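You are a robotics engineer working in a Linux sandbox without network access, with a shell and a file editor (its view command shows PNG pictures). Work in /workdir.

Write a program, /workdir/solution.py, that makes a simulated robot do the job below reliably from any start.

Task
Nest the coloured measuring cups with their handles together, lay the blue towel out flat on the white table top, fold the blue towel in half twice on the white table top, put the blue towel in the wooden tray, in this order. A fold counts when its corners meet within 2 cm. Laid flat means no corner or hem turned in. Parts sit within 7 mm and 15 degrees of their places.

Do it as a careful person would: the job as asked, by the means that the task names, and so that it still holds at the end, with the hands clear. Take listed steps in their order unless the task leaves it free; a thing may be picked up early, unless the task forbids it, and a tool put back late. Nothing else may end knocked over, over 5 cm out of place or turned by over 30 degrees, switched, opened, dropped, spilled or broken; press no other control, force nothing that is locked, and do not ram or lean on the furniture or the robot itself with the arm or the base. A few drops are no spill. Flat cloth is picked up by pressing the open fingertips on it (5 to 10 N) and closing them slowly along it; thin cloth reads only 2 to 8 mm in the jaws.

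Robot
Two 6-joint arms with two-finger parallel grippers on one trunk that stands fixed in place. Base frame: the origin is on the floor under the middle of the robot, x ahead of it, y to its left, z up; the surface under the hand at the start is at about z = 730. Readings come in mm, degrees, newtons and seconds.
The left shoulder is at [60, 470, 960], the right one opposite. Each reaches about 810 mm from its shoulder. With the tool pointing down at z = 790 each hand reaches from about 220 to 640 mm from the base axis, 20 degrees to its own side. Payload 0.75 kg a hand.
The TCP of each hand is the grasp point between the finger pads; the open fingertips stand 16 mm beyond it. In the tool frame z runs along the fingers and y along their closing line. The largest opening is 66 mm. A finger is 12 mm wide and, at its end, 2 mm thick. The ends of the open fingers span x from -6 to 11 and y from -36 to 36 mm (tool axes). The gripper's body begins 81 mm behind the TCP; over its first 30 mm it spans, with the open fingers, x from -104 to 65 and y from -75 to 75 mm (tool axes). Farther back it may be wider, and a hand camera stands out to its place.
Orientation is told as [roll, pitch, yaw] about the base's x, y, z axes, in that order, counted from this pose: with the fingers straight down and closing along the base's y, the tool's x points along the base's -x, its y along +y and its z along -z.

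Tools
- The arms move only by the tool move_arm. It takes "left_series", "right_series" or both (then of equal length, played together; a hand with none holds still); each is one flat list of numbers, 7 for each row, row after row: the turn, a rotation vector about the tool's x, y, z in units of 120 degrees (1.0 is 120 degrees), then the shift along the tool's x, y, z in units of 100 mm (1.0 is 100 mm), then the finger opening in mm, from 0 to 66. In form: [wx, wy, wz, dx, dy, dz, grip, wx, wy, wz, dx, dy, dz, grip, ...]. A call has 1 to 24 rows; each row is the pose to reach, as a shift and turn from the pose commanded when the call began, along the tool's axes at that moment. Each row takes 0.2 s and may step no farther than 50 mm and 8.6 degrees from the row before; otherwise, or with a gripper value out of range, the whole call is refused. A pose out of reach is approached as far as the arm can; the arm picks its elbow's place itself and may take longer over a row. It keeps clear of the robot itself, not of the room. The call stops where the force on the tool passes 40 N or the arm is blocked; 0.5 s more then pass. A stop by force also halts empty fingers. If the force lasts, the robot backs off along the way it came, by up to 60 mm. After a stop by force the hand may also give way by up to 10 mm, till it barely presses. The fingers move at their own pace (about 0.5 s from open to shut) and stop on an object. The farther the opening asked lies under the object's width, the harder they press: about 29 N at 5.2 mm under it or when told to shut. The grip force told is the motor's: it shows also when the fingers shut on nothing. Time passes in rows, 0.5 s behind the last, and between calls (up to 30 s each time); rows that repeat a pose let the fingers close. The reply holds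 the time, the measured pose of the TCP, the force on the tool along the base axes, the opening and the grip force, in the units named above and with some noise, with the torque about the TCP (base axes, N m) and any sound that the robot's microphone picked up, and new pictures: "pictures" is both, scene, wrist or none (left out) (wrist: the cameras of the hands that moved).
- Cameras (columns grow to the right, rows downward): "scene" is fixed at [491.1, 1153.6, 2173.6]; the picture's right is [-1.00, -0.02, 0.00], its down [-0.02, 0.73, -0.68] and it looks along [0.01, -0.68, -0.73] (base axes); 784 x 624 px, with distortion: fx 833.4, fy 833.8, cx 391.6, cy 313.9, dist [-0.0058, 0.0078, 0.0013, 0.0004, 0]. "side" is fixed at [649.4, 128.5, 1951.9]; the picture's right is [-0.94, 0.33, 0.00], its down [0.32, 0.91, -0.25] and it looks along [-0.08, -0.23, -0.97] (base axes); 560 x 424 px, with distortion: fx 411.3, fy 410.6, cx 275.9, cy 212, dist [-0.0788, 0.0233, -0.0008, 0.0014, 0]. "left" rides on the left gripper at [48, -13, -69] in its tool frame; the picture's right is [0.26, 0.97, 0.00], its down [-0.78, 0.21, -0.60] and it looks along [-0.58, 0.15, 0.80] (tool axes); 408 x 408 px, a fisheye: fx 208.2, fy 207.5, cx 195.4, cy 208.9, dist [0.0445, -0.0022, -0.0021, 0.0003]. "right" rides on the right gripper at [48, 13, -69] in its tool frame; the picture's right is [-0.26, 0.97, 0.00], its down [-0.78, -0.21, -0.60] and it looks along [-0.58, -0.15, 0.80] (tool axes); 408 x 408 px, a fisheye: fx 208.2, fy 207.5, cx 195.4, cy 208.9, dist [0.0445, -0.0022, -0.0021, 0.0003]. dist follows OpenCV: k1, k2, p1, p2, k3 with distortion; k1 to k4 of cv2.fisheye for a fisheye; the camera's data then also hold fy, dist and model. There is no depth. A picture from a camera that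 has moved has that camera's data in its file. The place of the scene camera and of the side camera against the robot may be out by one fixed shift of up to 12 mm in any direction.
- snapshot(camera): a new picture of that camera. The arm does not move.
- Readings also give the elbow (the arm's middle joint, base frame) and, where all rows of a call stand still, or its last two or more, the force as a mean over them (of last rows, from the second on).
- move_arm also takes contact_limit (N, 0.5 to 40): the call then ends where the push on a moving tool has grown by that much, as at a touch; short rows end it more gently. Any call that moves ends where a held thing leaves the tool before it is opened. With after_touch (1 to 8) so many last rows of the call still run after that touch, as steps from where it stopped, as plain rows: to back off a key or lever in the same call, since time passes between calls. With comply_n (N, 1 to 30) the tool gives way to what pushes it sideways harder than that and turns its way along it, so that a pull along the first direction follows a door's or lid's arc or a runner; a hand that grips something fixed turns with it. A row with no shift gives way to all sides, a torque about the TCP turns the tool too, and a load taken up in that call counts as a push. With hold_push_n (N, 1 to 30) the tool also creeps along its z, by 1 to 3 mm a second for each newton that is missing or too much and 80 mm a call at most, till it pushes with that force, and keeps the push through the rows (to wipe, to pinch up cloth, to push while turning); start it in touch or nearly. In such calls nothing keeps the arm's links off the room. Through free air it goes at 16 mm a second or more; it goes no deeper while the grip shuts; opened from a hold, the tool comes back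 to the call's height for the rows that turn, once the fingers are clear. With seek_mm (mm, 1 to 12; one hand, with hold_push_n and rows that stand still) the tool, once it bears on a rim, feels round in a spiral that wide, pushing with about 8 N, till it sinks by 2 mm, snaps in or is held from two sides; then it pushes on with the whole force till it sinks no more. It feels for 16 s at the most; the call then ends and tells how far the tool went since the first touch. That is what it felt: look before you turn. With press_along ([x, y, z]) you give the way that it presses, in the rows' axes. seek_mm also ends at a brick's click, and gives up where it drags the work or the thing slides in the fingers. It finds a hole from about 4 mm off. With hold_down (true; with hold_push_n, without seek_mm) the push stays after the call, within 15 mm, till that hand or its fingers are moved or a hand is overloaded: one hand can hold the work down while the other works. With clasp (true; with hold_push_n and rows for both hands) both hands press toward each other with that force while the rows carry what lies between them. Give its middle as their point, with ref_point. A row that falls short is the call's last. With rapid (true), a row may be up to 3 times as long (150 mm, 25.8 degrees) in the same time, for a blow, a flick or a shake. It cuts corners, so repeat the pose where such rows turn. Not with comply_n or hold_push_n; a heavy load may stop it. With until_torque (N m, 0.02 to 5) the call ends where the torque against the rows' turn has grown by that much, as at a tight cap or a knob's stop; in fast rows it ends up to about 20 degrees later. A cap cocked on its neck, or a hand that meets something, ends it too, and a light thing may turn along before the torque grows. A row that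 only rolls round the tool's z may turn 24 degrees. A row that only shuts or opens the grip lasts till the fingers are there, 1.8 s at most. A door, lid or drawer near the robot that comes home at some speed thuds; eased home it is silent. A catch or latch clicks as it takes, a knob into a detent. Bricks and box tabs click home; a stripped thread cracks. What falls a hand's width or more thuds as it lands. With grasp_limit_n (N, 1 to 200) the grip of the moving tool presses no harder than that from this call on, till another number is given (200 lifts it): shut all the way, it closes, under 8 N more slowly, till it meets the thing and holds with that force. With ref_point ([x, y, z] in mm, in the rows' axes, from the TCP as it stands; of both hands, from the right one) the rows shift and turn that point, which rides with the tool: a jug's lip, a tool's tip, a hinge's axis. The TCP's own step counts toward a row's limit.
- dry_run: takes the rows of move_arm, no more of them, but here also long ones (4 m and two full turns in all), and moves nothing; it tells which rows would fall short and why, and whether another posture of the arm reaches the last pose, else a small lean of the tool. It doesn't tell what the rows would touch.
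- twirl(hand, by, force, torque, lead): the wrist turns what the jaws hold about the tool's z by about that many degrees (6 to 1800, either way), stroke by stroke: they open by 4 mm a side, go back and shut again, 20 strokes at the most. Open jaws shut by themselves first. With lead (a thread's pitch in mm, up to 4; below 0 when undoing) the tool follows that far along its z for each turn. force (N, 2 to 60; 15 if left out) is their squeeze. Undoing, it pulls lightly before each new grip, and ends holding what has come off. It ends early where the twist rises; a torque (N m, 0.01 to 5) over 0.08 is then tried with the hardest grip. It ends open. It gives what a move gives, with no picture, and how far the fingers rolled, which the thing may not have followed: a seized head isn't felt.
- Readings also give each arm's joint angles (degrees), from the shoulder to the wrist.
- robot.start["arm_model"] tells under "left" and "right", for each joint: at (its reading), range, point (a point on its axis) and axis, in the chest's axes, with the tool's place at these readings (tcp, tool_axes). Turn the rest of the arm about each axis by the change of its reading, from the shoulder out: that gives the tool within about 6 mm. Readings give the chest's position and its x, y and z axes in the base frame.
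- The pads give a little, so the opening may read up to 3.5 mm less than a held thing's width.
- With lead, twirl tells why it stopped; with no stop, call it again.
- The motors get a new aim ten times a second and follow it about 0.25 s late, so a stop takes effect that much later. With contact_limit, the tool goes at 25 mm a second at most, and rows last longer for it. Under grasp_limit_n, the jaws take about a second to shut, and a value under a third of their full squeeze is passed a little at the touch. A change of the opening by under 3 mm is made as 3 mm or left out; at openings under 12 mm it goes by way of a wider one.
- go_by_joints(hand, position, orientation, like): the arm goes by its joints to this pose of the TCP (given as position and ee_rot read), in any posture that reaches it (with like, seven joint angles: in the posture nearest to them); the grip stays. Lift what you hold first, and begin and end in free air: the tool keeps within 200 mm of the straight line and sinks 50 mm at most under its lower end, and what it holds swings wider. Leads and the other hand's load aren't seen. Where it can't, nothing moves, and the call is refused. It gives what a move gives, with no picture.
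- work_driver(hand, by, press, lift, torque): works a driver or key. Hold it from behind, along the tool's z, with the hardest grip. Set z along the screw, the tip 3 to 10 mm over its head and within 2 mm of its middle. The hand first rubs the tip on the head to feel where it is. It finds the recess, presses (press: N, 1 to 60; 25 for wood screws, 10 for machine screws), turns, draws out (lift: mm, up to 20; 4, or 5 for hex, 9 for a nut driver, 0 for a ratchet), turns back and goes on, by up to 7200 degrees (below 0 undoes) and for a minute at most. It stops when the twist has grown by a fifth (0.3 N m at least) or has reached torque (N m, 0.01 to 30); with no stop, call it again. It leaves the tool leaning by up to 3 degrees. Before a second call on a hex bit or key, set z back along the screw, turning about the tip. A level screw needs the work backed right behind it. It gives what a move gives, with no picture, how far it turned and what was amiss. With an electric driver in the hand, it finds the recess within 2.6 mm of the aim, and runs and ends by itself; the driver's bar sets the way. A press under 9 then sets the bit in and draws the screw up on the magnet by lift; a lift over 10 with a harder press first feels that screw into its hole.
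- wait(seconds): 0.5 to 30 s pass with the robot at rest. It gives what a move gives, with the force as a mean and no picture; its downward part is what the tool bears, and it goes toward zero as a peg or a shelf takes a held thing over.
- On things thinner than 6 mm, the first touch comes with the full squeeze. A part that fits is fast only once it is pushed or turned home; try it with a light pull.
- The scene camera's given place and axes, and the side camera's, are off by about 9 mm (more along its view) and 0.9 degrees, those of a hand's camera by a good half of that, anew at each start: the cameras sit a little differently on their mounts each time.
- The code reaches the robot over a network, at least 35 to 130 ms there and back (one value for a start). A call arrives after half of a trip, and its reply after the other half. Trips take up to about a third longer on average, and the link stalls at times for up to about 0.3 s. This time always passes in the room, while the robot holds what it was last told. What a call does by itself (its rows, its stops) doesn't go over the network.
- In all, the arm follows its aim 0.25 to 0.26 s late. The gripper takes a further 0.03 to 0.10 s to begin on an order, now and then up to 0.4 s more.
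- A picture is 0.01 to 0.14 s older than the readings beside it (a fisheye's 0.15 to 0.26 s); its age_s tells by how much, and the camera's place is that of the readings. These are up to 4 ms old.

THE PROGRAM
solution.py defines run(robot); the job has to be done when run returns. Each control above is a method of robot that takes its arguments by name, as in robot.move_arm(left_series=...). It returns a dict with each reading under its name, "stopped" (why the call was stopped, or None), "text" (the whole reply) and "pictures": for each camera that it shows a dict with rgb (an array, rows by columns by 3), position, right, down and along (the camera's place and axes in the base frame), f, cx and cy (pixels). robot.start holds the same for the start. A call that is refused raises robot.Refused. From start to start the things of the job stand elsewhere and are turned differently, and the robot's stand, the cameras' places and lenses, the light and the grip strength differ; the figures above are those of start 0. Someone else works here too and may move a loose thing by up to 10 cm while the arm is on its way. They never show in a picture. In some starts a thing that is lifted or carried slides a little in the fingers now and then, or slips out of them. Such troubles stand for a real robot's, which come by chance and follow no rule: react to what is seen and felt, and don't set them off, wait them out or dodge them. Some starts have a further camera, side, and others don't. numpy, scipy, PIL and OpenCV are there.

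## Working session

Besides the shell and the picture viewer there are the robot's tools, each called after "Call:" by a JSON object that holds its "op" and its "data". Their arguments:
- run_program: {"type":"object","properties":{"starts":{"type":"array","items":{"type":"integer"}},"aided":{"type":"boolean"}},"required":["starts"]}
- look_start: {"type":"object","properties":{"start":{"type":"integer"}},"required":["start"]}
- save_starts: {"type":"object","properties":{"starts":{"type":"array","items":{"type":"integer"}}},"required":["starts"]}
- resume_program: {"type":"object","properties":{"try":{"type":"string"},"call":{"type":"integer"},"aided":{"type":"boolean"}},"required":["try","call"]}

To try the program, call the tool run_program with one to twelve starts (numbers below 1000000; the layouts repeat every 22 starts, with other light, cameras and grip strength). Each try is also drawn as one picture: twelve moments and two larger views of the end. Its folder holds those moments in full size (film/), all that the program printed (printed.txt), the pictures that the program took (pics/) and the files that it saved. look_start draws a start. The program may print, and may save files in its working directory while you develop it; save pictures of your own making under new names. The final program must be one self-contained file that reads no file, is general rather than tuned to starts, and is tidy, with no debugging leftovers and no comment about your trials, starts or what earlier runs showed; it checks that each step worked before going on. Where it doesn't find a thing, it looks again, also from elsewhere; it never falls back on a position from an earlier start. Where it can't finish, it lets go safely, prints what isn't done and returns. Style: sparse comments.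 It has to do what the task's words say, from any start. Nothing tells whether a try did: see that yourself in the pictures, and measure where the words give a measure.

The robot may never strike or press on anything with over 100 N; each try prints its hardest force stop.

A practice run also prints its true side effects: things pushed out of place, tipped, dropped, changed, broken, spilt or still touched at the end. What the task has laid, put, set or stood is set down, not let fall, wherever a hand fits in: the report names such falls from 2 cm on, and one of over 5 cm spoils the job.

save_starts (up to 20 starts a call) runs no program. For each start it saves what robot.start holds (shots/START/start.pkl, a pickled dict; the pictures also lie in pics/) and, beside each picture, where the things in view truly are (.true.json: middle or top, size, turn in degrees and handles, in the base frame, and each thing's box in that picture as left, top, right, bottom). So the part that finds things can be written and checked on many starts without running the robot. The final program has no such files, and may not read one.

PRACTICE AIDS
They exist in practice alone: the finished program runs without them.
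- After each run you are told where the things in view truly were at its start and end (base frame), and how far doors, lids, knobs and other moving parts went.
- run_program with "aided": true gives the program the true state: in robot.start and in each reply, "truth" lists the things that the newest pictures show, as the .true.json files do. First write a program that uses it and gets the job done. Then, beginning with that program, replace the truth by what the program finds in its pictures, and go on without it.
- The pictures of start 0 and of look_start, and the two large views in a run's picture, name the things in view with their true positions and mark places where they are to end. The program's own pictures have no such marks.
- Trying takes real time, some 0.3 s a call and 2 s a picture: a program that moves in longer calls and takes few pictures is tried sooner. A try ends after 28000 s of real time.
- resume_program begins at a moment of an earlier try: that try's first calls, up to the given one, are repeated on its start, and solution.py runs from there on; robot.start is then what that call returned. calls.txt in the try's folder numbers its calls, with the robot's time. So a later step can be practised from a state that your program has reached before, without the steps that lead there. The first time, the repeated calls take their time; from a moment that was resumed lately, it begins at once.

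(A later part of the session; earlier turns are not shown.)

```bash
cd /workdir && cat src/p1_geom.py src/p2_arm.py
```

```text
"""Nest the measuring cups, spread the towel, fold it twice and put it in the tray.

Lengths are in mm, angles in degrees, poses are 4x4 matrices in the base frame.
"""
import math
import re

import cv2
import numpy as np
from scipy.ndimage import binary_fill_holes, maximum_filter1d
from scipy.spatial.transform import Rotation

TABLE = 730.0
UP = np.array([0.0, 0.0, 1.0])
DOWN = np.diag([-1.0, 1.0, -1.0])
TIP = 14.5
OPEN = 66.0


class Trouble(Exception):
    """A step did not work out."""


# ---------------------------------------------------------------- geometry

def pose(p=(0, 0, 0), R=None):
    T = np.eye(4)
    T[:3, 3] = p
    if R is not None:
        T[:3, :3] = R
    return T


def turn(vector):
    return cv2.Rodrigues(np.radians(np.asarray(vector, float)))[0]


def turn_of(R):
    return Rotation.from_matrix(R).as_rotvec(degrees=True)


def nudge(x):
    return pose(x[:3], turn(x[3:]))


def inv(T):
    return pose(-T[:3, :3].T @ T[:3, 3], T[:3, :3].T)


def carry(T, points):
    return np.asarray(points, float) @ T[:3, :3].T + T[:3, 3]


def shifted(T, by):
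    return pose(by) @ T


def blend(A, B, s):
    R = A[:3, :3] @ turn(s * turn_of(A[:3, :3].T @ B[:3, :3]))
    return pose(A[:3, 3] + s * (B[:3, 3] - A[:3, 3]), R)


def gap(A, B):
    return norm(A[:3, 3] - B[:3, 3]), norm(turn_of(A[:3, :3].T @ B[:3, :3]))


def norm(v):
    return np.linalg.norm(v, axis=-1)


def unit(v):
    v = np.asarray(v, float)
    return v / (norm(v)[..., None] + 1e-12)


def heading(angle):
    return np.array([math.cos(math.radians(angle)), math.sin(math.radians(angle)), 0.0])


def bearing(v):
    return math.degrees(math.atan2(v[1], v[0]))


def wrap(angle):
    return (angle + 180) % 360 - 180


def at(xy, z):
    return np.array([xy[0], xy[1], z], float)


def hand_pose(p, yaw, lean=0.0, toward=None):
    """Fingers down, camera looking toward yaw; the fingertips lean toward the given bearing."""
    axis = heading((yaw if toward is None else toward) - 90)
    return pose(p, turn(axis * lean) @ turn(UP * yaw) @ DOWN)


def sample(image, uv):
    uv = np.asarray(uv, np.float32)
    return cv2.remap(image, uv[..., 0], uv[..., 1], cv2.INTER_LINEAR)


class View:
    """A picture with its lens and the pose of its camera."""

    def __init__(self, picture):
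        self.rgb = np.asarray(picture["rgb"])
        axes = np.array([picture["right"], picture["down"], picture["along"]], float).T
        self.pose = pose(picture["position"], Rotation.from_matrix(axes).as_matrix())
        self.focal = np.array([picture["f"], picture.get("fy", picture["f"])])
        self.centre = np.array([picture["cx"], picture["cy"]])
        self.dist = np.array(picture.get("dist", [0] * 5), float)
        self.fisheye = picture.get("model") == "fisheye"

    def pixels(self, X):
        """Pixels of points given in the camera's frame."""
        k = self.dist
        if self.fisheye:
            r = np.hypot(X[..., 0], X[..., 1]) + 1e-9
            t = np.minimum(np.arctan2(r, X[..., 2]), 1.6)
            t2 = t * t
            xy = X[..., :2] * (t * (1 + t2 * (k[0] + t2 * (k[1] + t2 * (k[2] + t2 * k[3])))) / r)[..., None]
        else:
            z = np.maximum(X[..., 2], 1e-3)
            x, y = X[..., 0] / z, X[..., 1] / z
            r2 = np.minimum(x * x + y * y, 1.5)
            g = 1 + r2 * (k[0] + r2 * (k[1] + r2 * k[4]))
            xy = np.stack([x * g + 2 * k[2] * x * y + k[3] * (r2 + 2 * x * x),
                           y * g + 2 * k[3] * x * y + k[2] * (r2 + 2 * y * y)], -1)
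        return xy * self.focal + self.centre

    def project(self, points):
        return self.pixels(carry(inv(self.pose), points))

    def rays(self, uv):
        xy = (np.asarray(uv, float).reshape(-1, 2) - self.centre) / self.focal
        if self.fisheye:
            k, seen = self.dist, norm(xy) + 1e-9
            t = seen
            for _ in range(8):
                t = seen / (1 + t**2 * (k[0] + t**2 * (k[1] + t**2 * (k[2] + t**2 * k[3]))))
            d = np.c_[xy * (np.sin(t) / seen)[:, None], np.cos(t)]
        else:
            xy = cv2.undistortPoints(xy[:, None], np.eye(3), self.dist)[:, 0]
            d = unit(np.c_[xy, np.ones(len(xy))])
        return d @ self.pose[:3, :3].T

    def on_plane(self, uv, z):
        d, eye = self.rays(uv), self.pose[:3, 3]
        return eye + d * ((z - eye[2]) / np.minimum(d[:, 2], -1e-3))[:, None]


# ---------------------------------------------------------------- arms

JOINTS = [0, 1, 3, 4, 5, 6]
STIFFNESS = np.array([3700.0, 3700.0, 4500.0, 2000.0, 2000.0, 1000.0])  # N mm per degree
STAND_FRONT, STAND_TOP = 187.0, 855.0


def finger_points(opening, side):
    """Points on the edges of one finger, in the tool's frame."""
    s = np.linspace(0, 1, 12)[:, None, None]
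    tip = np.array([[-6, 0, 15], [11, 0, 15], [-6, 3, 15], [11, 3, 15]])
    root = np.array([[-22, 0, -62], [22, 0, -62], [-22, 44, -62], [22, 44, -62]])
    return (tip + s * (root - tip) + [0, opening / 2, 0]).reshape(-1, 3) * [1, side, 1]


HAND = np.vstack([finger_points(50, -1), finger_points(50, 1),
                  [[x, y, -58] for x in (35, 68) for y in (-32, 0, 32)],
                  [[x, side * y, -81] for x, y in ((-104, 10), (-60, 45), (0, 75), (35, 55), (65, 10)) for side in (-1, 1)],
                  [50 * heading(angle) + UP * z for angle in range(0, 360, 45) for z in (-130, -200)]])


def clearance(T):
    """How far the hand, in one pose or each of many, stays from the robot's stand."""
    x, z = (T[..., k, :3] @ HAND.T + T[..., k, 3:] for k in (0, 2))
    return np.where(z < STAND_TOP, x - STAND_FRONT, 999).min(-1)


class Arm:
    """Kinematics of one arm. errors holds those of its joint readings, camera mount and base, six each."""

    def __init__(self, name, start):
        model, chest = start["arm_model"][name], np.array(start["chest position"], float).round()
        self.name = name
        self.zero = np.array(model["at"])[JOINTS]
        self.points = np.array(model["point"])[JOINTS] + chest
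        self.axes = unit(np.array(model["axis"])[JOINTS])
        self.limits = np.array(model["range"])[JOINTS]
        self.home = pose(model["tcp"] + chest, Rotation.from_matrix(np.array(model["tool_axes"]).T).as_matrix())
        self.shoulder = self.points[1]
        self.errors = np.zeros(18)
        self.blur = 0.0
        self.read(start)
        self.mount = inv(self.forward(self.q)) @ View(start["pictures"][name]).pose
        self.goal = self.q.copy()
        self.aim = None
        self.way = np.zeros(6)
        self.offset = np.zeros(3)
        self.grip = OPEN

    def forward(self, q, jacobian=False):
        R, t, axes, points = np.eye(3), np.zeros(3), [], []
        for axis, point, angle in zip(self.axes, self.points, q - self.zero):
            axes.append(R @ axis)
            points.append(R @ point + t)
            R = R @ turn(axis * angle)
            t = points[-1] - R @ point
        T = pose(t, R) @ self.home
        if not jacobian:
            return T
        axes = np.array(axes)
        return T, np.vstack([np.radians(np.cross(axes, T[:3, 3] - points).T), axes.T])

    def miss(self, q, target):
        T, J = self.forward(q, True)
        return np.r_[target[:3, 3] - T[:3, 3], turn_of(target[:3, :3] @ T[:3, :3].T)], J

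    def solve(self, target, q=None):
        """Joint readings at which the tool truly has this pose; None if out of reach."""
        q = (self.goal if q is None else q) + self.errors[:6]
        target = inv(self.base(self.errors)) @ shifted(target, self.offset)
        for _ in range(40):
            e, J = self.miss(q, target)
            if np.abs(e).max() < 0.01:
                q = q - self.errors[:6]
                return q if self.room(q) > 0 else None
            step = np.linalg.solve(J.T @ J + 1e-3 * np.eye(6), J.T @ e)
            q = q + step * min(1, 15 / np.abs(step).max())
        return None

    def seed(self, target):
        """Joint angles near those of a usual posture for this pose."""
        azimuth = bearing(target[:3, 3] - self.shoulder)
        roll = wrap(bearing(-target[:3, 0]) - azimuth)
        side = np.sign(self.axes[0, 2])
        return np.array([side * azimuth, 30, 80, 0, 70, -side * roll])

    def room(self, q):
        """Least distance to a joint's limit or to the stretched elbow."""
        spare = np.minimum(q - self.limits[:, 0], self.limits[:, 1] - q) - 1
        return min(spare.min(), q[2] + self.errors[2] - 24)

    def read(self, reply):
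        told = np.array(reply[self.name + "_joint angles"])[JOINTS]
        R = Rotation.from_euler("xyz", reply[self.name + "_ee_rot"], degrees=True).as_matrix() @ DOWN
        e, J = self.miss(told, pose(reply[self.name + "_position"], R))
        self.q = told + np.linalg.solve(J.T @ J + 2 * np.eye(6), J.T @ e)
        self.width, self.squeeze = reply[self.name + "_width"], reply[self.name + "_grasp_force"]
        self.force = np.array(reply.get(self.name + "_mean force", reply[self.name + "_ft_force"]))

    def base(self, errors):
        return pose(self.shoulder) @ nudge(errors[12:]) @ pose(-self.shoulder)

    def tool(self, q=None):
        return self.base(self.errors) @ self.forward((self.q if q is None else q) + self.errors[:6])

    def wanted(self):
        return shifted(self.tool(self.goal), -self.offset)

    def trim(self, height=True):
        """Makes up, from now on, for what the tool misses its goal by in free air."""
        error = (self.tool() - self.wanted())[:3, 3]
        self.offset[:2] -= (0.7 * error[:2]).clip(-2.5, 2.5)
        self.offset[2] = (self.offset[2] - height * error[2]).clip(-9, 9)

    def holds(self):
        return self.grip == 0 and self.width > 0.8

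    def camera(self, q, errors=None):
        errors = self.errors if errors is None else errors
        return self.base(errors) @ self.forward(q + errors[:6]) @ self.mount @ nudge(errors[6:12])

    def lag(self, q, way):
        """How far each joint stays off its aim when it moves the given way (-1 to 1)."""
        T = self.forward(q)
        reach = norm((T[:3, 3] - 200 * T[:3, 2] - self.shoulder)[:2])
        rising = np.array([-0.15, 0.35, -0.1, -0.13, -0.25, -0.2])
        falling = np.array([0.15, 0.0052 * reach, 0.85, 0.13, 0.25, 0.2])
        return (rising + falling) / 2 + way * (rising - falling) / 2

    def aims(self, goals, push=0.0):
        """Joint aims that make the soft joints follow these goals, pressing down with push newtons."""
        aims = []
        for q in goals:
            step = q - self.goal
            self.way = np.where(np.abs(step) > 0.02, np.sign(step), self.way)
            self.goal = q
            torque = -push * np.degrees(self.forward(q, True)[1][2])
            aims.append(q - self.lag(q, self.way) + torque / STIFFNESS)
        return aims


class Rig:
    """Moves the arms in the true frame and takes their pictures."""

    def __init__(self, robot):
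        self.robot = robot
        self.left, self.right = self.arms = [Arm(name, robot.start) for name in ("left", "right")]
        self.stopped = None

    def note(self, reply):
        for arm in self.arms:
            arm.read(reply)
        self.stopped = reply["stopped"] or ("out of reach" if "out of reach" in reply["text"] else None)

    def command(self, arm, aim):
        """Goes by the joints; unlike rows, this does not depend on what was commanded before."""
        T = arm.forward(aim)
        angles = Rotation.from_matrix(T[:3, :3] @ DOWN).as_euler("xyz", degrees=True)
        try:
            self.note(self.robot.go_by_joints(hand=arm.name, position=T[:3, 3].tolist(), orientation=angles.tolist(),
                                              like=np.insert(aim, 2, 0).tolist()))
        except self.robot.Refused as refusal:
            self.stopped = str(refusal)
        arm.aim = arm.q.copy() if self.stopped else aim

    def jump(self, arm, q):
        self.command(arm, arm.aims([q])[0])
        self.check_stop([arm])

    def check_stop(self, arms):
        """After a stop the arms are told to stay where they are."""
        reason = self.stopped
        if reason:
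            for arm in arms:
                arm.goal, arm.way = arm.q.copy(), np.zeros(6)
                self.command(arm, arm.aims([arm.goal])[0])
            raise Trouble(f"move stopped: {reason}")

    def send(self, aims, grips=None, landed=False):
        """Plays joint aims, given per arm as lists of equal length, with an opening for each.

        Cloth that buckles between fingers on the table counts as lost now and then; landed plays on through that.
        """
        arms, rows = list(aims), []
        last = {arm: arm.aim for arm in arms}
        for k in range(len(aims[arms[0]])):
            steps = [gap(arm.forward(last[arm]), arm.forward(aims[arm][k])) for arm in arms]
            parts = max(1, *(math.ceil(max(d / 46, a / 8)) for d, a in steps))
            for s in np.arange(1, parts + 1) / parts:
                rows.append({arm: (last[arm] + s * (aims[arm][k] - last[arm]),
                                   grips[arm][k] if grips and arm in grips else arm.grip) for arm in arms})
            last = {arm: aims[arm][k] for arm in arms}
        while rows:
            series, played = {}, 24
            for arm in arms:
                origin, numbers = inv(arm.forward(arm.aim)), []
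                for row in rows[:played]:
                    arm.aim, arm.grip = row[arm]
                    T = origin @ arm.forward(arm.aim)
                    numbers += [*turn_of(T[:3, :3]) / 120, *T[:3, 3] / 100, arm.grip]
                series[arm.name + "_series"] = [float(x) for x in numbers]
            self.note(self.robot.move_arm(**series))
            lost = landed and re.search(r"row (\d+).*left the tool", self.stopped or "")
            if lost:
                played = int(lost[1])
                for arm in arms:
                    self.command(arm, rows[played - 1][arm][0])
            else:
                self.check_stop(arms)
            rows = rows[played:]

    def follow(self, paths, step=35.0, swing=7.0):
        """Takes each arm along straight lines through its list of poses, all arms in step."""
        goals = {arm: [arm.goal] for arm in paths}
        last = {arm: arm.wanted() for arm in paths}
        for targets in zip(*paths.values()):
            targets = dict(zip(paths, targets))
            gaps = [gap(last[arm], T) for arm, T in targets.items()]
            count = max(1, *(math.ceil(max(d / step, a / swing)) for d, a in gaps))
            for arm, T in targets.items():
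                for s in np.arange(1, count + 1) / count:
                    q = arm.solve(blend(last[arm], T, s), goals[arm][-1])
                    if q is None:
                        raise Trouble(f"the {arm.name} hand cannot reach {T[:3, 3].round()}")
                    goals[arm].append(q)
            last = targets
        self.send({arm: arm.aims(qs[1:]) for arm, qs in goals.items()})

    def move(self, arm, *targets, **pace):
        self.follow({arm: targets}, **pace)

    def travel(self, goals):
        """Takes each arm to its joint angles along a straight line in joint space."""
        count = 1
        for arm, q in goals.items():
            arm.offset[:2] = 0
            poses = [arm.forward(arm.goal + s * (q - arm.goal)) for s in np.linspace(0, 1, 9)]
            d, a = np.max([gap(A, B) for A, B in zip(poses, poses[1:])], 0) * 8
            count = max(count, math.ceil(d / 42), math.ceil(a / 7.5))
        shares = np.arange(1, count + 1) / count
        self.send({arm: arm.aims([arm.goal + s * (q - arm.goal) for s in shares]) for arm, q in goals.items()})

    def lower(self, targets, heights, step=4.0):
        """Descends in stages to these heights over the targets; the first stage has to end in free air."""
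        for stage, height in enumerate(heights):
            for arm in targets if stage else ():
                arm.trim(height=stage == 1)
            self.follow({arm: [shifted(T, UP * height)] for arm, T in targets.items()}, step=step)

    def fingers(self, arms, opening, step=OPEN):
        rows = max(1, int(min(abs(arm.grip - opening) for arm in arms) / step))
        grips = {arm: np.linspace(arm.grip, opening, rows + 1)[1:] for arm in arms}
        self.send({arm: [arm.aim] * rows for arm in arms}, grips)

    def look(self, *arms):
        """Pictures from the hands at rest, with their cameras' true poses."""
        self.note(self.robot.wait(seconds=0.5))
        views = [View(self.robot.snapshot(camera=arm.name)["pictures"][arm.name]) for arm in arms]
        for view, arm in zip(views, arms):
            view.arm, view.q, view.opening, view.pose = arm, arm.q.copy(), arm.width, arm.camera(arm.q)
        return [balance(view) for view in views]
```

```bash
cd /workdir && cat dev/devlib.py dev/e1.py dev/full.py build.py tmp/ed.py tmp/vw.py; ls runs | tail -20; nproc
```

```text
import pickle, time, copy
np.set_printoptions(precision=1, suppress=True, linewidth=200)
say=print
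_dbg=[]
def print(*a,**k):
    if 'View' in globals() and not _dbg and QUIET: _dbg.append(open('dbg.txt','w'))
    say(*a,**(dict(file=_dbg[0],flush=True) if _dbg else {}))
QUIET=False
class Timeout(BaseException): pass
class Rec:
    limit=1e9
    def __init__(s, robot):
        s.rig=None; s.base=0; s.robot=robot; s.start=robot.start; s.Refused=robot.Refused; s.log=[('start',{},robot.start)]; s.last=robot.start; s.t=robot.start.get('t',0)
    def __getattr__(s,name):
        f=getattr(s.robot,name)
        def g(**kw):
            if s.t>s.limit: raise Timeout()
            t0=time.time(); r=f(**kw); r['wall']=time.time()-t0; r['arms']=copy.deepcopy([a.__dict__ for a in s.rig.arms]) if s.rig else None; s.log.append((name,kw,r)); s.last=r; s.t=r.get('t',s.t); r.get('stopped') and print('STOP',r['stopped'][:60]); return r
        return g
    def save(s): print('wall',round(sum(r.get('wall',0) for _,_,r in s.log[1:])),'pics',round(sum(r.get('wall',0) for n,_,r in s.log[1:] if n=='snapshot')),'sim',round(s.t-s.start['t'])); pickle.dump(s.log,open('log.pkl','wb'))
def towel_truth(rec,cam='side'):
    r=rec.snapshot(camera=cam)
    for o in r.get('truth',[]) if isinstance(r.get('truth'),list) else r.get('truth',{}).get('things',[]):
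        if 'towel' in o['name']: return o
def things(r):
    t=r.get('truth',[]); return t['things'] if isinstance(t,dict) else t
def true_cups(truth):
    out={}
    D=[120,90,82,70,61,52,39]
    for o in truth:
        if 'measure' in o['name']:
            i=int(np.argmin([abs(o['size'][1]-d) for d in D])); a=math.radians(o['yaw'])
            out[i]=np.array([o['centre'][0]-25*math.cos(a),o['centre'][1]-25*math.sin(a),o['yaw'],*o['foot_top_z'],o['tilt']])
    return out
def keep(obj,name='state.pkl'):
    rig=obj.rig; rb=rig.robot; rig.robot=None
    d=dict(arms=[a.__dict__ for a in rig.arms],cups=[{k:v for k,v in c.__dict__.items() if k not in('pinches','stations')} for c in obj.cups],bare=obj.bare)
    pickle.dump(d,open(name,'wb')); rig.robot=rb
def restore(rec,path):
    d=pickle.load(open(path,'rb'))
    rig=Rig.__new__(Rig); rig.robot=rec; rig.stopped=None; rig.arms=[]
    for a in d['arms']:
        arm=Arm.__new__(Arm); arm.__dict__.update(a); rig.arms.append(arm)
    rig.left,rig.right=rig.arms; rec.rig=rig
    return rig,d
def gauge(run):
    d=pickle.load(open(f'/workdir/runs/{run}/survey.pkl','rb')); s=int(run.split('start')[1])%22
    import json,glob
    tr={}
    for f in glob.glob(f'/workdir/shots/{s}/pics/*.true.json'):
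        t=json.load(open(f)); tr.update(true_cups(t['things'] if isinstance(t,dict) else t))
    ks=[k for k in tr if d['cups'][k]['pose'] is not None]
    A=np.array([tr[k][:2] for k in ks]); B=np.array([d['cups'][k]['pose'][:2,3] for k in ks])
    a,b=A-A.mean(0),B-B.mean(0); th=math.atan2((a[:,0]*b[:,1]-a[:,1]*b[:,0]).sum(),(a*b).sum())
    G=pose((0,0,0),turn(UP*math.degrees(th))); G[:2,3]=B.mean(0)-G[:2,:2]@A.mean(0)
    return G
def tw(rec,G,label='',cam='side'):
    o=towel_truth(rec,cam)
    if o is None: print(label,'towel not in view'); return None
    c=carry(G,o['own_corners']); print(label,'call',len(rec.log)-1+rec.base,c.round().astype(int).tolist(),'open',o['lies_open'],'top',o['top_z'],{k:v for k,v in o.items() if k not in('name','centre','corners','top_z','own_corners','lies_open','box')} or ''); return c
def resume(rec,run,call):
    """call: number in calls.txt of that run"""
    log=pickle.load(open(f'/workdir/runs/{run}/log.pkl','rb'))
    total=int(open(f'/workdir/runs/{run}/calls.txt').read().strip().split('\n')[-1].split()[0]); i=call-(total-(len(log)-1)); assert i>0
    rig=Rig.__new__(Rig); rig.robot=rec; rig.stopped=None; rig.arms=[]
    for a in log[i][2]['arms']:
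        arm=Arm.__new__(Arm); arm.__dict__.update(a); rig.arms.append(arm)
    rig.left,rig.right=rig.arms; rec.rig=rig; rec.base=call
    if 'left_width' in log[i][2]: rig.note(log[i][2])
    return rig
def report(rig): print('   ',*[f'{a.name} {tip_of(a.tool())} err {a.tool()[:3,3]-a.wanted()[:3,3]} w {a.width} g {a.squeeze} f {a.force};' for a in rig.arms])
def shots(rig,*names):
    rig.note(rig.robot.wait(seconds=0.5))
    for n in names: rig.robot.snapshot(camera=n)
def meets(c): print('   meet 0-3',(c[0]-c[3]).round(),'1-2',(c[1]-c[2]).round(),'0-1',(c[0]-c[1]).round(),'3-2',(c[3]-c[2]).round())
def spread4(c): return round(max(norm(a-b) for a in c for b in c))
def truth_of(rec):
    for n,k,r in rec.log[::-1]:
        for o in things(r):
            if 'towel' in o['name']:
                c=np.array(o['own_corners']); d=lambda i,j:round(norm(c[i]-c[j]))
                return f"open {o['lies_open']} top {o['top_z']} sides {d(0,1),d(1,2),d(2,3),d(3,0)} diag {d(0,2),d(1,3)} {c.astype(int).tolist()}"
        if n=='snapshot': break
    return ''

def truth_towel(rec):
    for n,k,r in rec.log[::-1][:12]:
        for o in things(r):
            if 'towel' in o['name']: return o
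def flaw(o):
    """how far each own corner is from the best fitting true rectangle"""
    c=np.array(o['own_corners'])[:,:2]; best=None
    for m in (1,-1):
        A=np.array([[-215,-146*m],[215,-146*m],[215,146*m],[-215,146*m]],float); w=np.ones(4)
        for _ in range(12):
            a,b=A-w@A/w.sum(),c-w@c/w.sum(); th=math.atan2((w*(a[:,0]*b[:,1]-a[:,1]*b[:,0])).sum(),(w[:,None]*a*b).sum())
            e=norm(a@turn(UP*math.degrees(th))[:2,:2].T-b); w=1/(9+e**2)
        if best is None or e.sum()<best.sum(): best=e
    order=sorted(range(4),key=lambda k:(c[k,0]>c[:,0].mean(),-c[k,1]))
    return best[order].round().astype(int)

def run(robot):
    global QUIET; QUIET=True
    rec=Rec(robot); rec.limit=1100; out=[]
    def mark(s): out.append(s); print('##',s,len(rec.log)-1,round(rec.t),truth_of(rec))
    try:
        rig=Rig(rec); rec.rig=rig; N=Nesting(rig); N.survey(); keep(N,'survey.pkl')
        N.nest(); park(rig,*rig.arms); keep(N); mark(f'N{round(rec.t)}/{len(N.failed)}')
        T=Towel(rig,N.cups); T.look_at_tray(); rounds=0
        for _ in range(14):
            try:
                chart=T.scan(); o=truth_towel(rec); share=chart.area/LENGTH/WIDTH
                tag='' if not T.laid else 'A' if T.laid[-1] else 'F'
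                mark(f"{tag}{share:.2f}"+(f"{flaw(o)}" if share>0.8 else ''))
                if share>0.88 and chart.whole:
                    chart.measures(*SIZES[0]); T.corner_views(chart.box); rounds+=1
                    if rounds>=3 and flaw(o).max()<12: break
                    T.laid=T.laid[-1:]
                T.spread(chart)
            except Trouble as e: mark('!'+str(e)[-22:]); T.let_go()
        else: raise Trouble('not flat')
        for k in (0,1):
            T.fold(chart.box,FOLDS[k]); chart=T.scan(); ok=chart.measures(*SIZES[k+1]); c=np.array(truth_towel(rec)['own_corners'])
            mark(f"fold{k+1} {ok} "+(str((round(norm(c[0]-c[1])),round(norm(c[2]-c[3])))) if k==0 else str(spread4(c))))
            if not chart.whole or abs(chart.area/np.prod(SIZES[k+1])-1)>0.2: raise Trouble('bad fold')
        T.stow(chart.box); ok=T.stowed()[0]; mark(f"stow {ok} {spread4(np.array(truth_towel(rec)['own_corners']))}")
    except (Trouble,Timeout) as e: mark('FAILED '+str(e))
    finally: rec.save(); say(' | '.join(out))

def run(robot):
    rec=Rec(robot)
    try:
        rig=Rig(rec); rec.rig=rig; N=Nesting(rig); N.survey(); keep(N,'survey.pkl')
        N.nest(); park(rig,*rig.arms); keep(N); print('NESTED',len(rec.log)-1,rec.t)
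        Towel(rig,N.cups).finish(); park(rig,*rig.arms); print('DONE',truth_of(rec))
    except Trouble as e: print('FAILED',e)
    finally: rec.save()
import sys,glob
parts=sorted(glob.glob('/workdir/src/p*.py'))
dev=len(sys.argv)>1
if dev: parts=[p for p in parts if 'p9' not in p or '+' in sys.argv]
src=''.join(open(p).read() for p in parts)
if dev: src+=open('/workdir/dev/devlib.py').read()+open(sys.argv[1]).read()
else: src=''.join(l for l in src.splitlines(True) if '# DEBUG' not in l)
open('/workdir/solution.py','w').write(src.rstrip()+'\n')
open('/workdir/dev/lib.py','w').write(''.join(open(p).read() for p in sorted(glob.glob('/workdir/src/p*.py'))))
def sub(f,a,b,n=1):
    s=open(f).read(); assert s.count(a)>=1,(f,a); open(f,'w').write(s.replace(a,b) if n==0 else s.replace(a,b,n))
def between(f,a,b,new):
    s=open(f).read(); i=s.index(a); j=s.index(b,i) if b else len(s); open(f,'w').write(s[:i]+new+s[j:])
p1,p2,p3,p4,p5,p6,p7=['/workdir/src/'+n+'.py' for n in 'p1_geom p2_arm p3_sight p4_cups p5_cloth p6_hands p7_towel'.split()]
import sys
exec(open('/workdir/dev/lib.py').read()); exec(open('/workdir/dev/devlib.py').read())
sys.path.insert(0,'/workdir/dev')
from mont import mont
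def load(run): return pickle.load(open(f'/workdir/runs/{run}/log.pkl','rb'))
def mkarm(d):
    a=Arm.__new__(Arm); a.offset=np.zeros(3); a.__dict__.update(d); return a
def views_of(log,errs=None):
    out=[]
    for j,(n,k,r) in enumerate(log):
        if n=='snapshot' and k['camera'] in('left','right') and r.get('arms'):
            i=['left','right'].index(k['camera']); a=mkarm(r['arms'][i])
            if errs: a.errors,a.mount=errs[i]['errors'],errs[i]['mount']
            v=View(r['pictures'][k['camera']]); v.arm,v.q=a,a.q.copy(); v.pose=a.camera(v.q); v.j=j; v.opening=a.width; v.truth=things(r); out.append(v)
    return out
def draw(ch,views,truth=None,xr=(760,170),yr=(260,-440),level=TABLE+1,extra=()):
    im=np.stack([mosaic(views,lambda v:np.ascontiguousarray(v.image[...,c]),level)[0] for c in (2,1,0)],-1)
    xs=np.arange(xr[0],xr[1],-1.); ys=np.arange(yr[0],yr[1],-1.)
    P=np.stack([*np.meshgrid(xs,ys,indexing='ij'),np.zeros((len(xs),len(ys)))],-1)
    im=np.ascontiguousarray(np.uint8((on_map(np.float32(im),P)*190).clip(0,255)))
    px=lambda p:(int(round(yr[0]-p[1])),int(round(xr[0]-p[0])))
    if ch.found:
        cv2.polylines(im,[np.array([px(p) for p in ch.outline])],True,(0,160,0),1)
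        for c in ch.corners:
            cv2.line(im,px(c.tip),px(c.tip+40*heading(c.inward)),(0,0,255) if c.square else (0,200,255),2); cv2.putText(im,f'{c.angle:.0f}/{c.blunt:.0f}',px(c.tip),0,0.55,(0,0,0),2)
    if truth is not None:
        for i,p in enumerate(truth): cv2.circle(im,px(p),4,(255,0,255),1); cv2.putText(im,str(i),px(p+[14,14,0]),0,0.6,(255,0,255),2)
    for p in extra: cv2.circle(im,px(p),5,(0,255,255),-1)
    return im
def tcorn(v,G):
    for o in v.truth:
        if 'towel' in o['name']: return carry(G,o['own_corners'])
044_start17
044_start2
044_start3
044_start4
044_start5
044_start6
044_start7
045_start16
046_start0
046_start1
046_start10
046_start13
046_start16
046_start17
046_start2
046_start3
046_start4
046_start5
046_start6
046_start7
2
```

```bash
cd /workdir && cat src/p3_sight.py
```

```text
# ---------------------------------------------------------------- seeing the cups

# name, radius, height, hue range, least saturation; largest first
CUP_KINDS = [("red", 59.85, 46.6, -12, 9, 0.40), ("orange", 44.9, 45.9, 10, 31, 0.62),
             ("yellow", 41.2, 45.4, 35, 60, 0.40), ("green", 35.1, 44.6, 95, 160, 0.25),
             ("teal", 30.5, 44.0, 165, 201, 0.30), ("pink", 26.05, 42.9, 305, 347, 0.22),
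             ("purple", 19.45, 42.4, 235, 290, 0.28)]
HANDLE = 50.0
WALL = 2.0
CELL = 2.0
GRID = np.stack(np.meshgrid(np.arange(100, 920, CELL), np.arange(-420, 440, CELL), [TABLE]), -1)[:, :, 0]


def peak(scores, near=None, within=None):
    if near is not None:
        scores = np.where(norm((GRID - near)[..., :2]) < within, scores, -1)
    best = np.unravel_index(scores.argmax(), scores.shape)
    return GRID[best], float(scores[best])


def balance(view):
    """Adds the picture's colours relative to the white table top."""
    height, width = view.rgb.shape[:2]
    uv = np.stack(np.meshgrid(np.arange(4, width, 4), np.arange(4, height, 4)), -1).reshape(-1, 2)
    x, y, _ = view.on_plane(uv, TABLE).T
    colours = view.rgb[uv[:, 1], uv[:, 0]].astype(float)
    bright = colours.max(1)
    pale = (colours.min(1) > 0.55 * bright) & (bright < 250) & (colours[:, 2] < 1.15 * colours[:, 0])
    on_table = pale & (x > 270) & (x < 800) & (y > -400) & (y < 240)
    pick = on_table if on_table.sum() > 60 else pale
    pick &= bright > 0.6 * np.percentile(bright[pick], 80)
    view.white = np.median(colours[pick], 0).astype(np.float32)
    view.image = cv2.GaussianBlur(view.rgb.astype(np.float32), (0, 0), 0.6) / view.white
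    view.hue, view.saturation, view.value = cv2.split(cv2.cvtColor(view.image, cv2.COLOR_RGB2HSV))
    view.dark = (view.value < 0.36) & (view.saturation * view.value < 0.09)
    return view


class Cup:
    """One measuring cup; its frame sits in the middle of its foot, with x along the handle."""

    def __init__(self, name, radius, height, hue_from, hue_to, saturation):
        self.name, self.radius, self.height = name, radius, height
        self.colour = hue_from, hue_to, saturation
        self.pose = None
        self.nested = self.shifted = False
        self.foot = TABLE

    def mask(self, view, vivid=False):
        """Pixels of the cup's colour; vivid leaves out what could be wood or floor tiles."""
        low, high, saturation = self.colour
        mask = ((view.hue - low) % 360 < high - low) & (view.saturation > min(saturation, 0.33)) & ~view.dark
        if vivid and saturation > 0.5:
            mask &= (view.saturation > saturation) & (view.value > 0.5)
        return np.float32(mask)

    def scores(self, view):
        """For each place on GRID, how well the cup's colour fills a disc of its size at rim and foot level."""
        mask = np.float32(binary_fill_holes(self.mask(view, vivid=True)))
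        hull = sample(mask, view.project(GRID + UP * (self.foot - TABLE + self.height)))
        if not self.nested:
            hull *= sample(mask, view.project(GRID))
        span = CELL * np.arange(-(self.radius + 12) // CELL, (self.radius + 12) // CELL + 2)
        r = np.hypot(*np.meshgrid(span, span))
        disc, ring = r < self.radius - 1, (r > self.radius + 3) & (r < self.radius + 12)
        return cv2.filter2D(hull, -1, np.float32(disc / disc.sum() - ring / ring.sum()), borderType=cv2.BORDER_CONSTANT)

    def handle_yaw(self, view, place):
        """The bearing of the handle, and how clearly it shows."""
        yaws = np.arange(0, 360, 2)
        along = np.array([heading(a) for a in yaws])[:, None, None]
        across = np.cross(UP, along)
        reach = np.arange(self.radius + 8, self.radius + HANDLE - 3, 3)[None, :, None, None]
        mask = self.mask(view)

        def cover(offsets):
            points = place + UP * self.height + along * reach + across * np.array(offsets)[:, None]
            return sample(mask, view.project(points.reshape(len(yaws), -1, 3))).mean(1)

        score = cover([-6, -3, 0, 3, 6]) - cover([-18, -14, 14, 18])
        score = (score + np.roll(score, 1) + np.roll(score, -1)) / 3
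        return float(yaws[score.argmax()]), float(score.max())

    def outline(self, eye):
        """Points of the silhouette as seen from eye, their tangents and their outward directions."""
        radius, height = self.radius, self.height
        radial = np.array([heading(a) for a in np.arange(3, 360, 6)])
        near = radial @ eye > radius
        if self.nested:
            radial, near = radial[~near], near[~near]
        points = [np.where(near[:, None], radial * (radius - 0.3) + UP * 0.3, radial * radius + UP * height)]
        tangents = [np.cross(UP, radial)]
        outward = [radial + np.where(near[:, None], -UP, UP) * 0.7]
        if not self.nested and norm(eye[:2]) > radius + 3:
            for side in (-1, 1):
                r = heading(bearing(eye) + side * math.degrees(math.acos(radius / norm(eye[:2]))))
                points.append(r * radius + UP * np.linspace(5, height - 5, 7)[:, None])
                tangents.append(np.tile(UP, (7, 1)))
                outward.append(np.tile(r, (7, 1)))
        x = np.linspace(4, HANDLE - 9, 8)
        half = 7.1 + 3.9 * x / HANDLE
        rim = np.vstack([np.c_[x, half], np.c_[x, -half], np.c_[[HANDLE] * 3, [-3, 0, 3]]])
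        rim = np.c_[rim + [radius, 0], np.full(len(rim), height)]
        out = np.array([[0, 1, 0]] * 8 + [[0, -1, 0]] * 8 + [[1, 0, 0]] * 3, float)
        rim[:, 2] -= 2.5 * (((eye - rim) * out).sum(1) > 0)
        return np.vstack(points + [rim]), np.vstack(tangents + [np.cross(UP, out)]), np.vstack(outward + [out])

    def edges(self, view, seen, reach):
        """Silhouette points, with the pixels and normals of the colour edges found within reach of them.

        seen is the cup's pose in the camera's frame.
        """
        points, tangents, outward = self.outline(inv(seen)[:3, 3])
        uv = view.pixels(carry(seen, points))
        along = view.pixels(carry(seen, points + tangents / 2)) - uv
        normals = unit(along[:, ::-1] * [1, -1])
        normals *= np.sign((normals * (view.pixels(carry(seen, points + outward / 2)) - uv)).sum(1))[:, None]
        offsets = np.arange(-reach - 3, reach + 3.01, 0.5)
        cut = sample(self.mask(view), uv[:, None] + normals[:, None] * offsets[:, None])
        steps = np.lib.stride_tricks.sliding_window_view(cut, 13, 1) @ (np.r_[np.ones(6), 0, -np.ones(6)] / 6)
        best = (steps - 0.3 * np.abs(offsets[6:-6]) / reach).argmax(1)
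        found, offset = steps[np.arange(len(uv)), best] > 0.55, offsets[6:-6][best]
        for _ in range(2):
            line = uv[:, None] + normals[:, None] * (offset[:, None] + np.arange(-3, 3.01, 0.25))[..., None]
            colours = sample(view.image, line)
            colours -= 0.75 * colours.mean(2, keepdims=True)
            inside, outside = colours[:, :3].mean(1, keepdims=True), colours[:, -3:].mean(1, keepdims=True)
            share = ((colours - outside) * (inside - outside)).sum(2) / (((inside - outside) ** 2).sum(2) + 1e-9)
            offset = offset + (share.clip(0, 1).mean(1) - 0.5) * 6.25
        found &= sample(np.float32(~view.dark), line[:, -4:]).min(1) > 0.5
        return points[found], (uv + normals * offset[:, None])[found], normals[found]

    def fit(self, view, guess, spread, reaches=(10, 5, 2.5, 2.5)):
        """Refines a pose; spread is the doubt about its six freedoms. Also tells how many edge points agree."""
        base, x = inv(view.pose) @ guess, np.zeros(6)
        for reach in reaches:
            edges = self.edges(view, base @ nudge(x), reach)
            if len(edges[0]) < 12:
                return guess, 0
            x = robust_fit(lambda x: misfit(view, base @ nudge(x), edges) + view.arm.blur, x, spread, max(0.5, reach / 4))
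        return guess @ nudge(x), int((np.abs(misfit(view, base @ nudge(x), edges)) < 1.2).sum())

    def footprint(self, T=None):
        """Points that cover the cup as seen from above, with the radius around each."""
        along = np.r_[0, self.radius + np.array([12, 26, 40])]
        return carry(self.pose if T is None else T, np.c_[along, 0 * along, 0 * along]), np.array([self.radius, 11, 12, 12])

    def nearest(self, T):
        """The least x of the cup in this pose."""
        points, radii = self.footprint(T)
        return (points[:, 0] - radii).min()

    def track(self, view, guess):
        """Takes on the pose that fits near the guess, if there is one."""
        guess = standing(*guess[:2, 3], yaw_of(guess), self.foot)
        T, agree = self.fit(view, guess, [20, 20, 1, 0.15, 0.15, 5])
        if agree >= (20 if self.nested else 35):
            self.pose = T
        return self.pose is T

    def locate(self, view, within=140):
        """Updates the cup's pose from a picture; tells whether it was there to be seen."""
        known = self.pose
        place, score = peak(self.scores(view), None if known is None else known[:3, 3], within)
        if score > 0.45:
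            yaw, clear = self.handle_yaw(view, at(place, self.foot))
            if clear > 0.45 and self.track(view, standing(*place[:2], yaw)):
                return True
        return known is not None and self.track(view, known)


def misfit(view, seen, edges):
    points, pixels, normals = edges
    return ((view.pixels(carry(seen, points)) - pixels) * normals).sum(1)


def robust_fit(residuals, x, spread, noise, rounds=4, mean=0.0):
    """Gauss-Newton fit that discounts outliers, with a Gaussian prior of the given spread about mean."""
    prior = 1 / np.asarray(spread, float) ** 2
    for _ in range(rounds):
        r = residuals(x)
        J = np.stack([(residuals(x + 0.01 * step) - r) / 0.01 for step in np.eye(len(x))], 1)
        weights = 1 / (noise**2 + r**2)
        x = x - np.linalg.solve(J.T @ (J * weights[:, None]) + np.diag(prior), J.T @ (weights * r) + prior * (x - mean))
    return x


def standing(x, y, yaw, foot=TABLE):
    return pose((x, y, foot), turn(UP * yaw))


def yaw_of(T):
    return bearing(T[:3, 0])


def blue_of(view):
    return (view.hue > 200) & (view.hue < 235) & (view.saturation > 0.25) & ~view.dark


def bare_table(views):
    """The cells of GRID that most views show as bare white top."""
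    bare = seen = 0
    for view in views:
        uv = view.project(GRID)
        cloth = cv2.dilate(sample(np.uint8(blue_of(view)), uv), np.ones((13, 13)))
        bare = bare + sample(np.float32((view.saturation < 0.2) & ~view.dark), uv) * (cloth == 0)
        seen = seen + sample(np.float32(~view.dark), uv)
    return cv2.medianBlur(np.uint8(bare > 0.45 * seen + 0.3), 5)


def on_grid(image, points):
    cells = (np.asarray(points).reshape(1, -1, 3)[..., :2] - GRID[0, 0, :2]) / CELL
    return np.concatenate([sample(image, part)[0] for part in np.array_split(cells, 1 + cells.shape[1] // 30000, 1)])


# ---------------------------------------------------------------- calibration

ERROR_SPREAD = np.array([1.2, 0.5, 0.6, 3.5, 3.5, 3.5, 0.6, 0.6, 0.6, 0.4, 0.4, 0.4, 5, 5, 4, 0.4, 0.4, 0.01])
TIP_CORNERS = np.array([[8.5, -33.4, 13.8], [8.5, 33.4, 13.8]])


def seat_camera(arm, views):
    """Places the hand's camera by the open fingertips, which stay put while the background changes."""
    grey = np.percentile([view.image.max(2) for view in views], 80, axis=0).astype(np.float32)
    offsets = np.stack(np.meshgrid(np.arange(-36, 36, 0.25), np.arange(-36, 36, 0.25)), -1)

    def expected(x):
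        return views[0].pixels(carry(inv(arm.mount), TIP_CORNERS) - x)

    corners = []
    for uv, other in zip(expected(0), expected(0)[::-1]):
        patch = sample(grey, uv + offsets)
        finger = np.uint8(patch < np.mean(np.percentile(patch, [4, 60])))
        _, labels, stats, _ = cv2.connectedComponentsWithStats(finger)
        points = offsets[labels == 1 + stats[1:, cv2.CC_STAT_AREA].argmax()]
        outward = points @ unit([0.35 * np.sign(other[0] - uv[0]), -1])
        corners.append(uv + points[outward > outward.max() - 0.3].mean(0))
    x = robust_fit(lambda x: (expected(x) - corners).ravel(), np.zeros(3), [99] * 3, 5)
    if np.abs(expected(x) - corners).max() < 3 and norm(x) < 25:
        arm.mount = arm.mount @ pose(x)


def calibrate(rig, cups, views):
    """Finds the cups, and with them the errors of both arms. Returns the typical misfit in pixels."""
    own = [rig.arms.index(view.arm) for view in views]
    n = 2 * len(ERROR_SPREAD)

    def cameras(x):
        return [view.arm.camera(view.q, x[:n].reshape(2, -1)[k]) for view, k in zip(views, own)]

    def adopt(x):
        for arm, errors in zip(rig.arms, x[:n].reshape(2, -1)):
            arm.errors = errors.copy()
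        for view, camera in zip(views, cameras(x)):
            view.pose = camera

    # First from the cups' colour blobs.
    x = np.concatenate([arm.errors for arm in rig.arms])
    adopt(x)
    for noise, scatter in ((8.0, 70), (3.0, 25)):
        known, places, spots = [], [], []
        for cup in cups:
            maps = [cup.scores(view) for view in views]
            votes = sum(cv2.dilate((m - 0.4).clip(0), np.ones((scatter // 2,) * 2)) for m in maps)
            middle = peak(cv2.blur(votes, (9, 9)))[0]
            peaks = [peak(m, middle, 1.3 * scatter) for m in maps]
            found = [(k, place + UP * cup.height / 2) for k, (place, score) in enumerate(peaks) if score > 0.55]
            if len(found) >= 2:
                spots += [(k, len(known), views[k].project(place)) for k, place in found]
                places.append(np.median([place for _, place in found], 0))
                known.append(cup)
        if len(known) < 4:
            raise Trouble("too few cups in view to calibrate the arms")

        def blobs(x):
            eyes = [inv(camera) for camera in cameras(x)]
            middles = np.c_[x[n:].reshape(-1, 2), np.array(places)[:, 2]]
            return np.concatenate([views[k].pixels(carry(eyes[k], middles[i])) - uv for k, i, uv in spots])

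        x = np.r_[x[:n], np.array(places)[:, :2].ravel()]
        spread = np.r_[ERROR_SPREAD, ERROR_SPREAD, np.full(2 * len(known), 1e5)]
        x = robust_fit(blobs, robust_fit(blobs, x, spread, 2 * noise), spread, noise / 2)
        adopt(x)

    # Then from their outlines, allowing for each camera's blur and a little play in each view.
    places = x[n:].reshape(-1, 2)
    yaws = [max((cup.handle_yaw(view, at(xy, TABLE)) for view in views), key=lambda found: found[1])[0]
            for cup, xy in zip(known, places)]
    m = n + 3 * len(known)
    x = np.r_[x[:n], np.c_[places, yaws].ravel(), np.zeros(2 + 6 * len(views))]
    play = np.tile([0.5, 0.5, 0.5, 0.12, 0.12, 0.12], len(views))
    spread = np.r_[ERROR_SPREAD, ERROR_SPREAD, np.full(m - n, 1e5), 1, 1, play]

    def sights(x):
        poses = [standing(*place) for place in x[n:m].reshape(-1, 3)]
        eyes = [inv(camera @ nudge(play)) for camera, play in zip(cameras(x), x[m + 2:].reshape(-1, 6))]
        return [(view, cup, eye @ T, x[m + k]) for view, eye, k in zip(views, eyes, own) for cup, T in zip(known, poses)]

    for reach in (7, 3.5, 2.5):
        edges = [cup.edges(view, seen, reach) for view, cup, seen, _ in sights(x)]

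        def outlines(x):
            return np.concatenate([misfit(view, seen, found) + blur for (view, _, seen, blur), found in zip(sights(x), edges)])

        x = robust_fit(outlines, x, spread / 2, reach / 3, rounds=2)
    adopt(x)
    for arm, blur in zip(rig.arms, x[m:]):
        arm.blur = blur
    for cup, place in zip(known, x[n:m].reshape(-1, 3)):
        cup.pose = standing(*place)
    return float(np.median(np.abs(outlines(x))))
```

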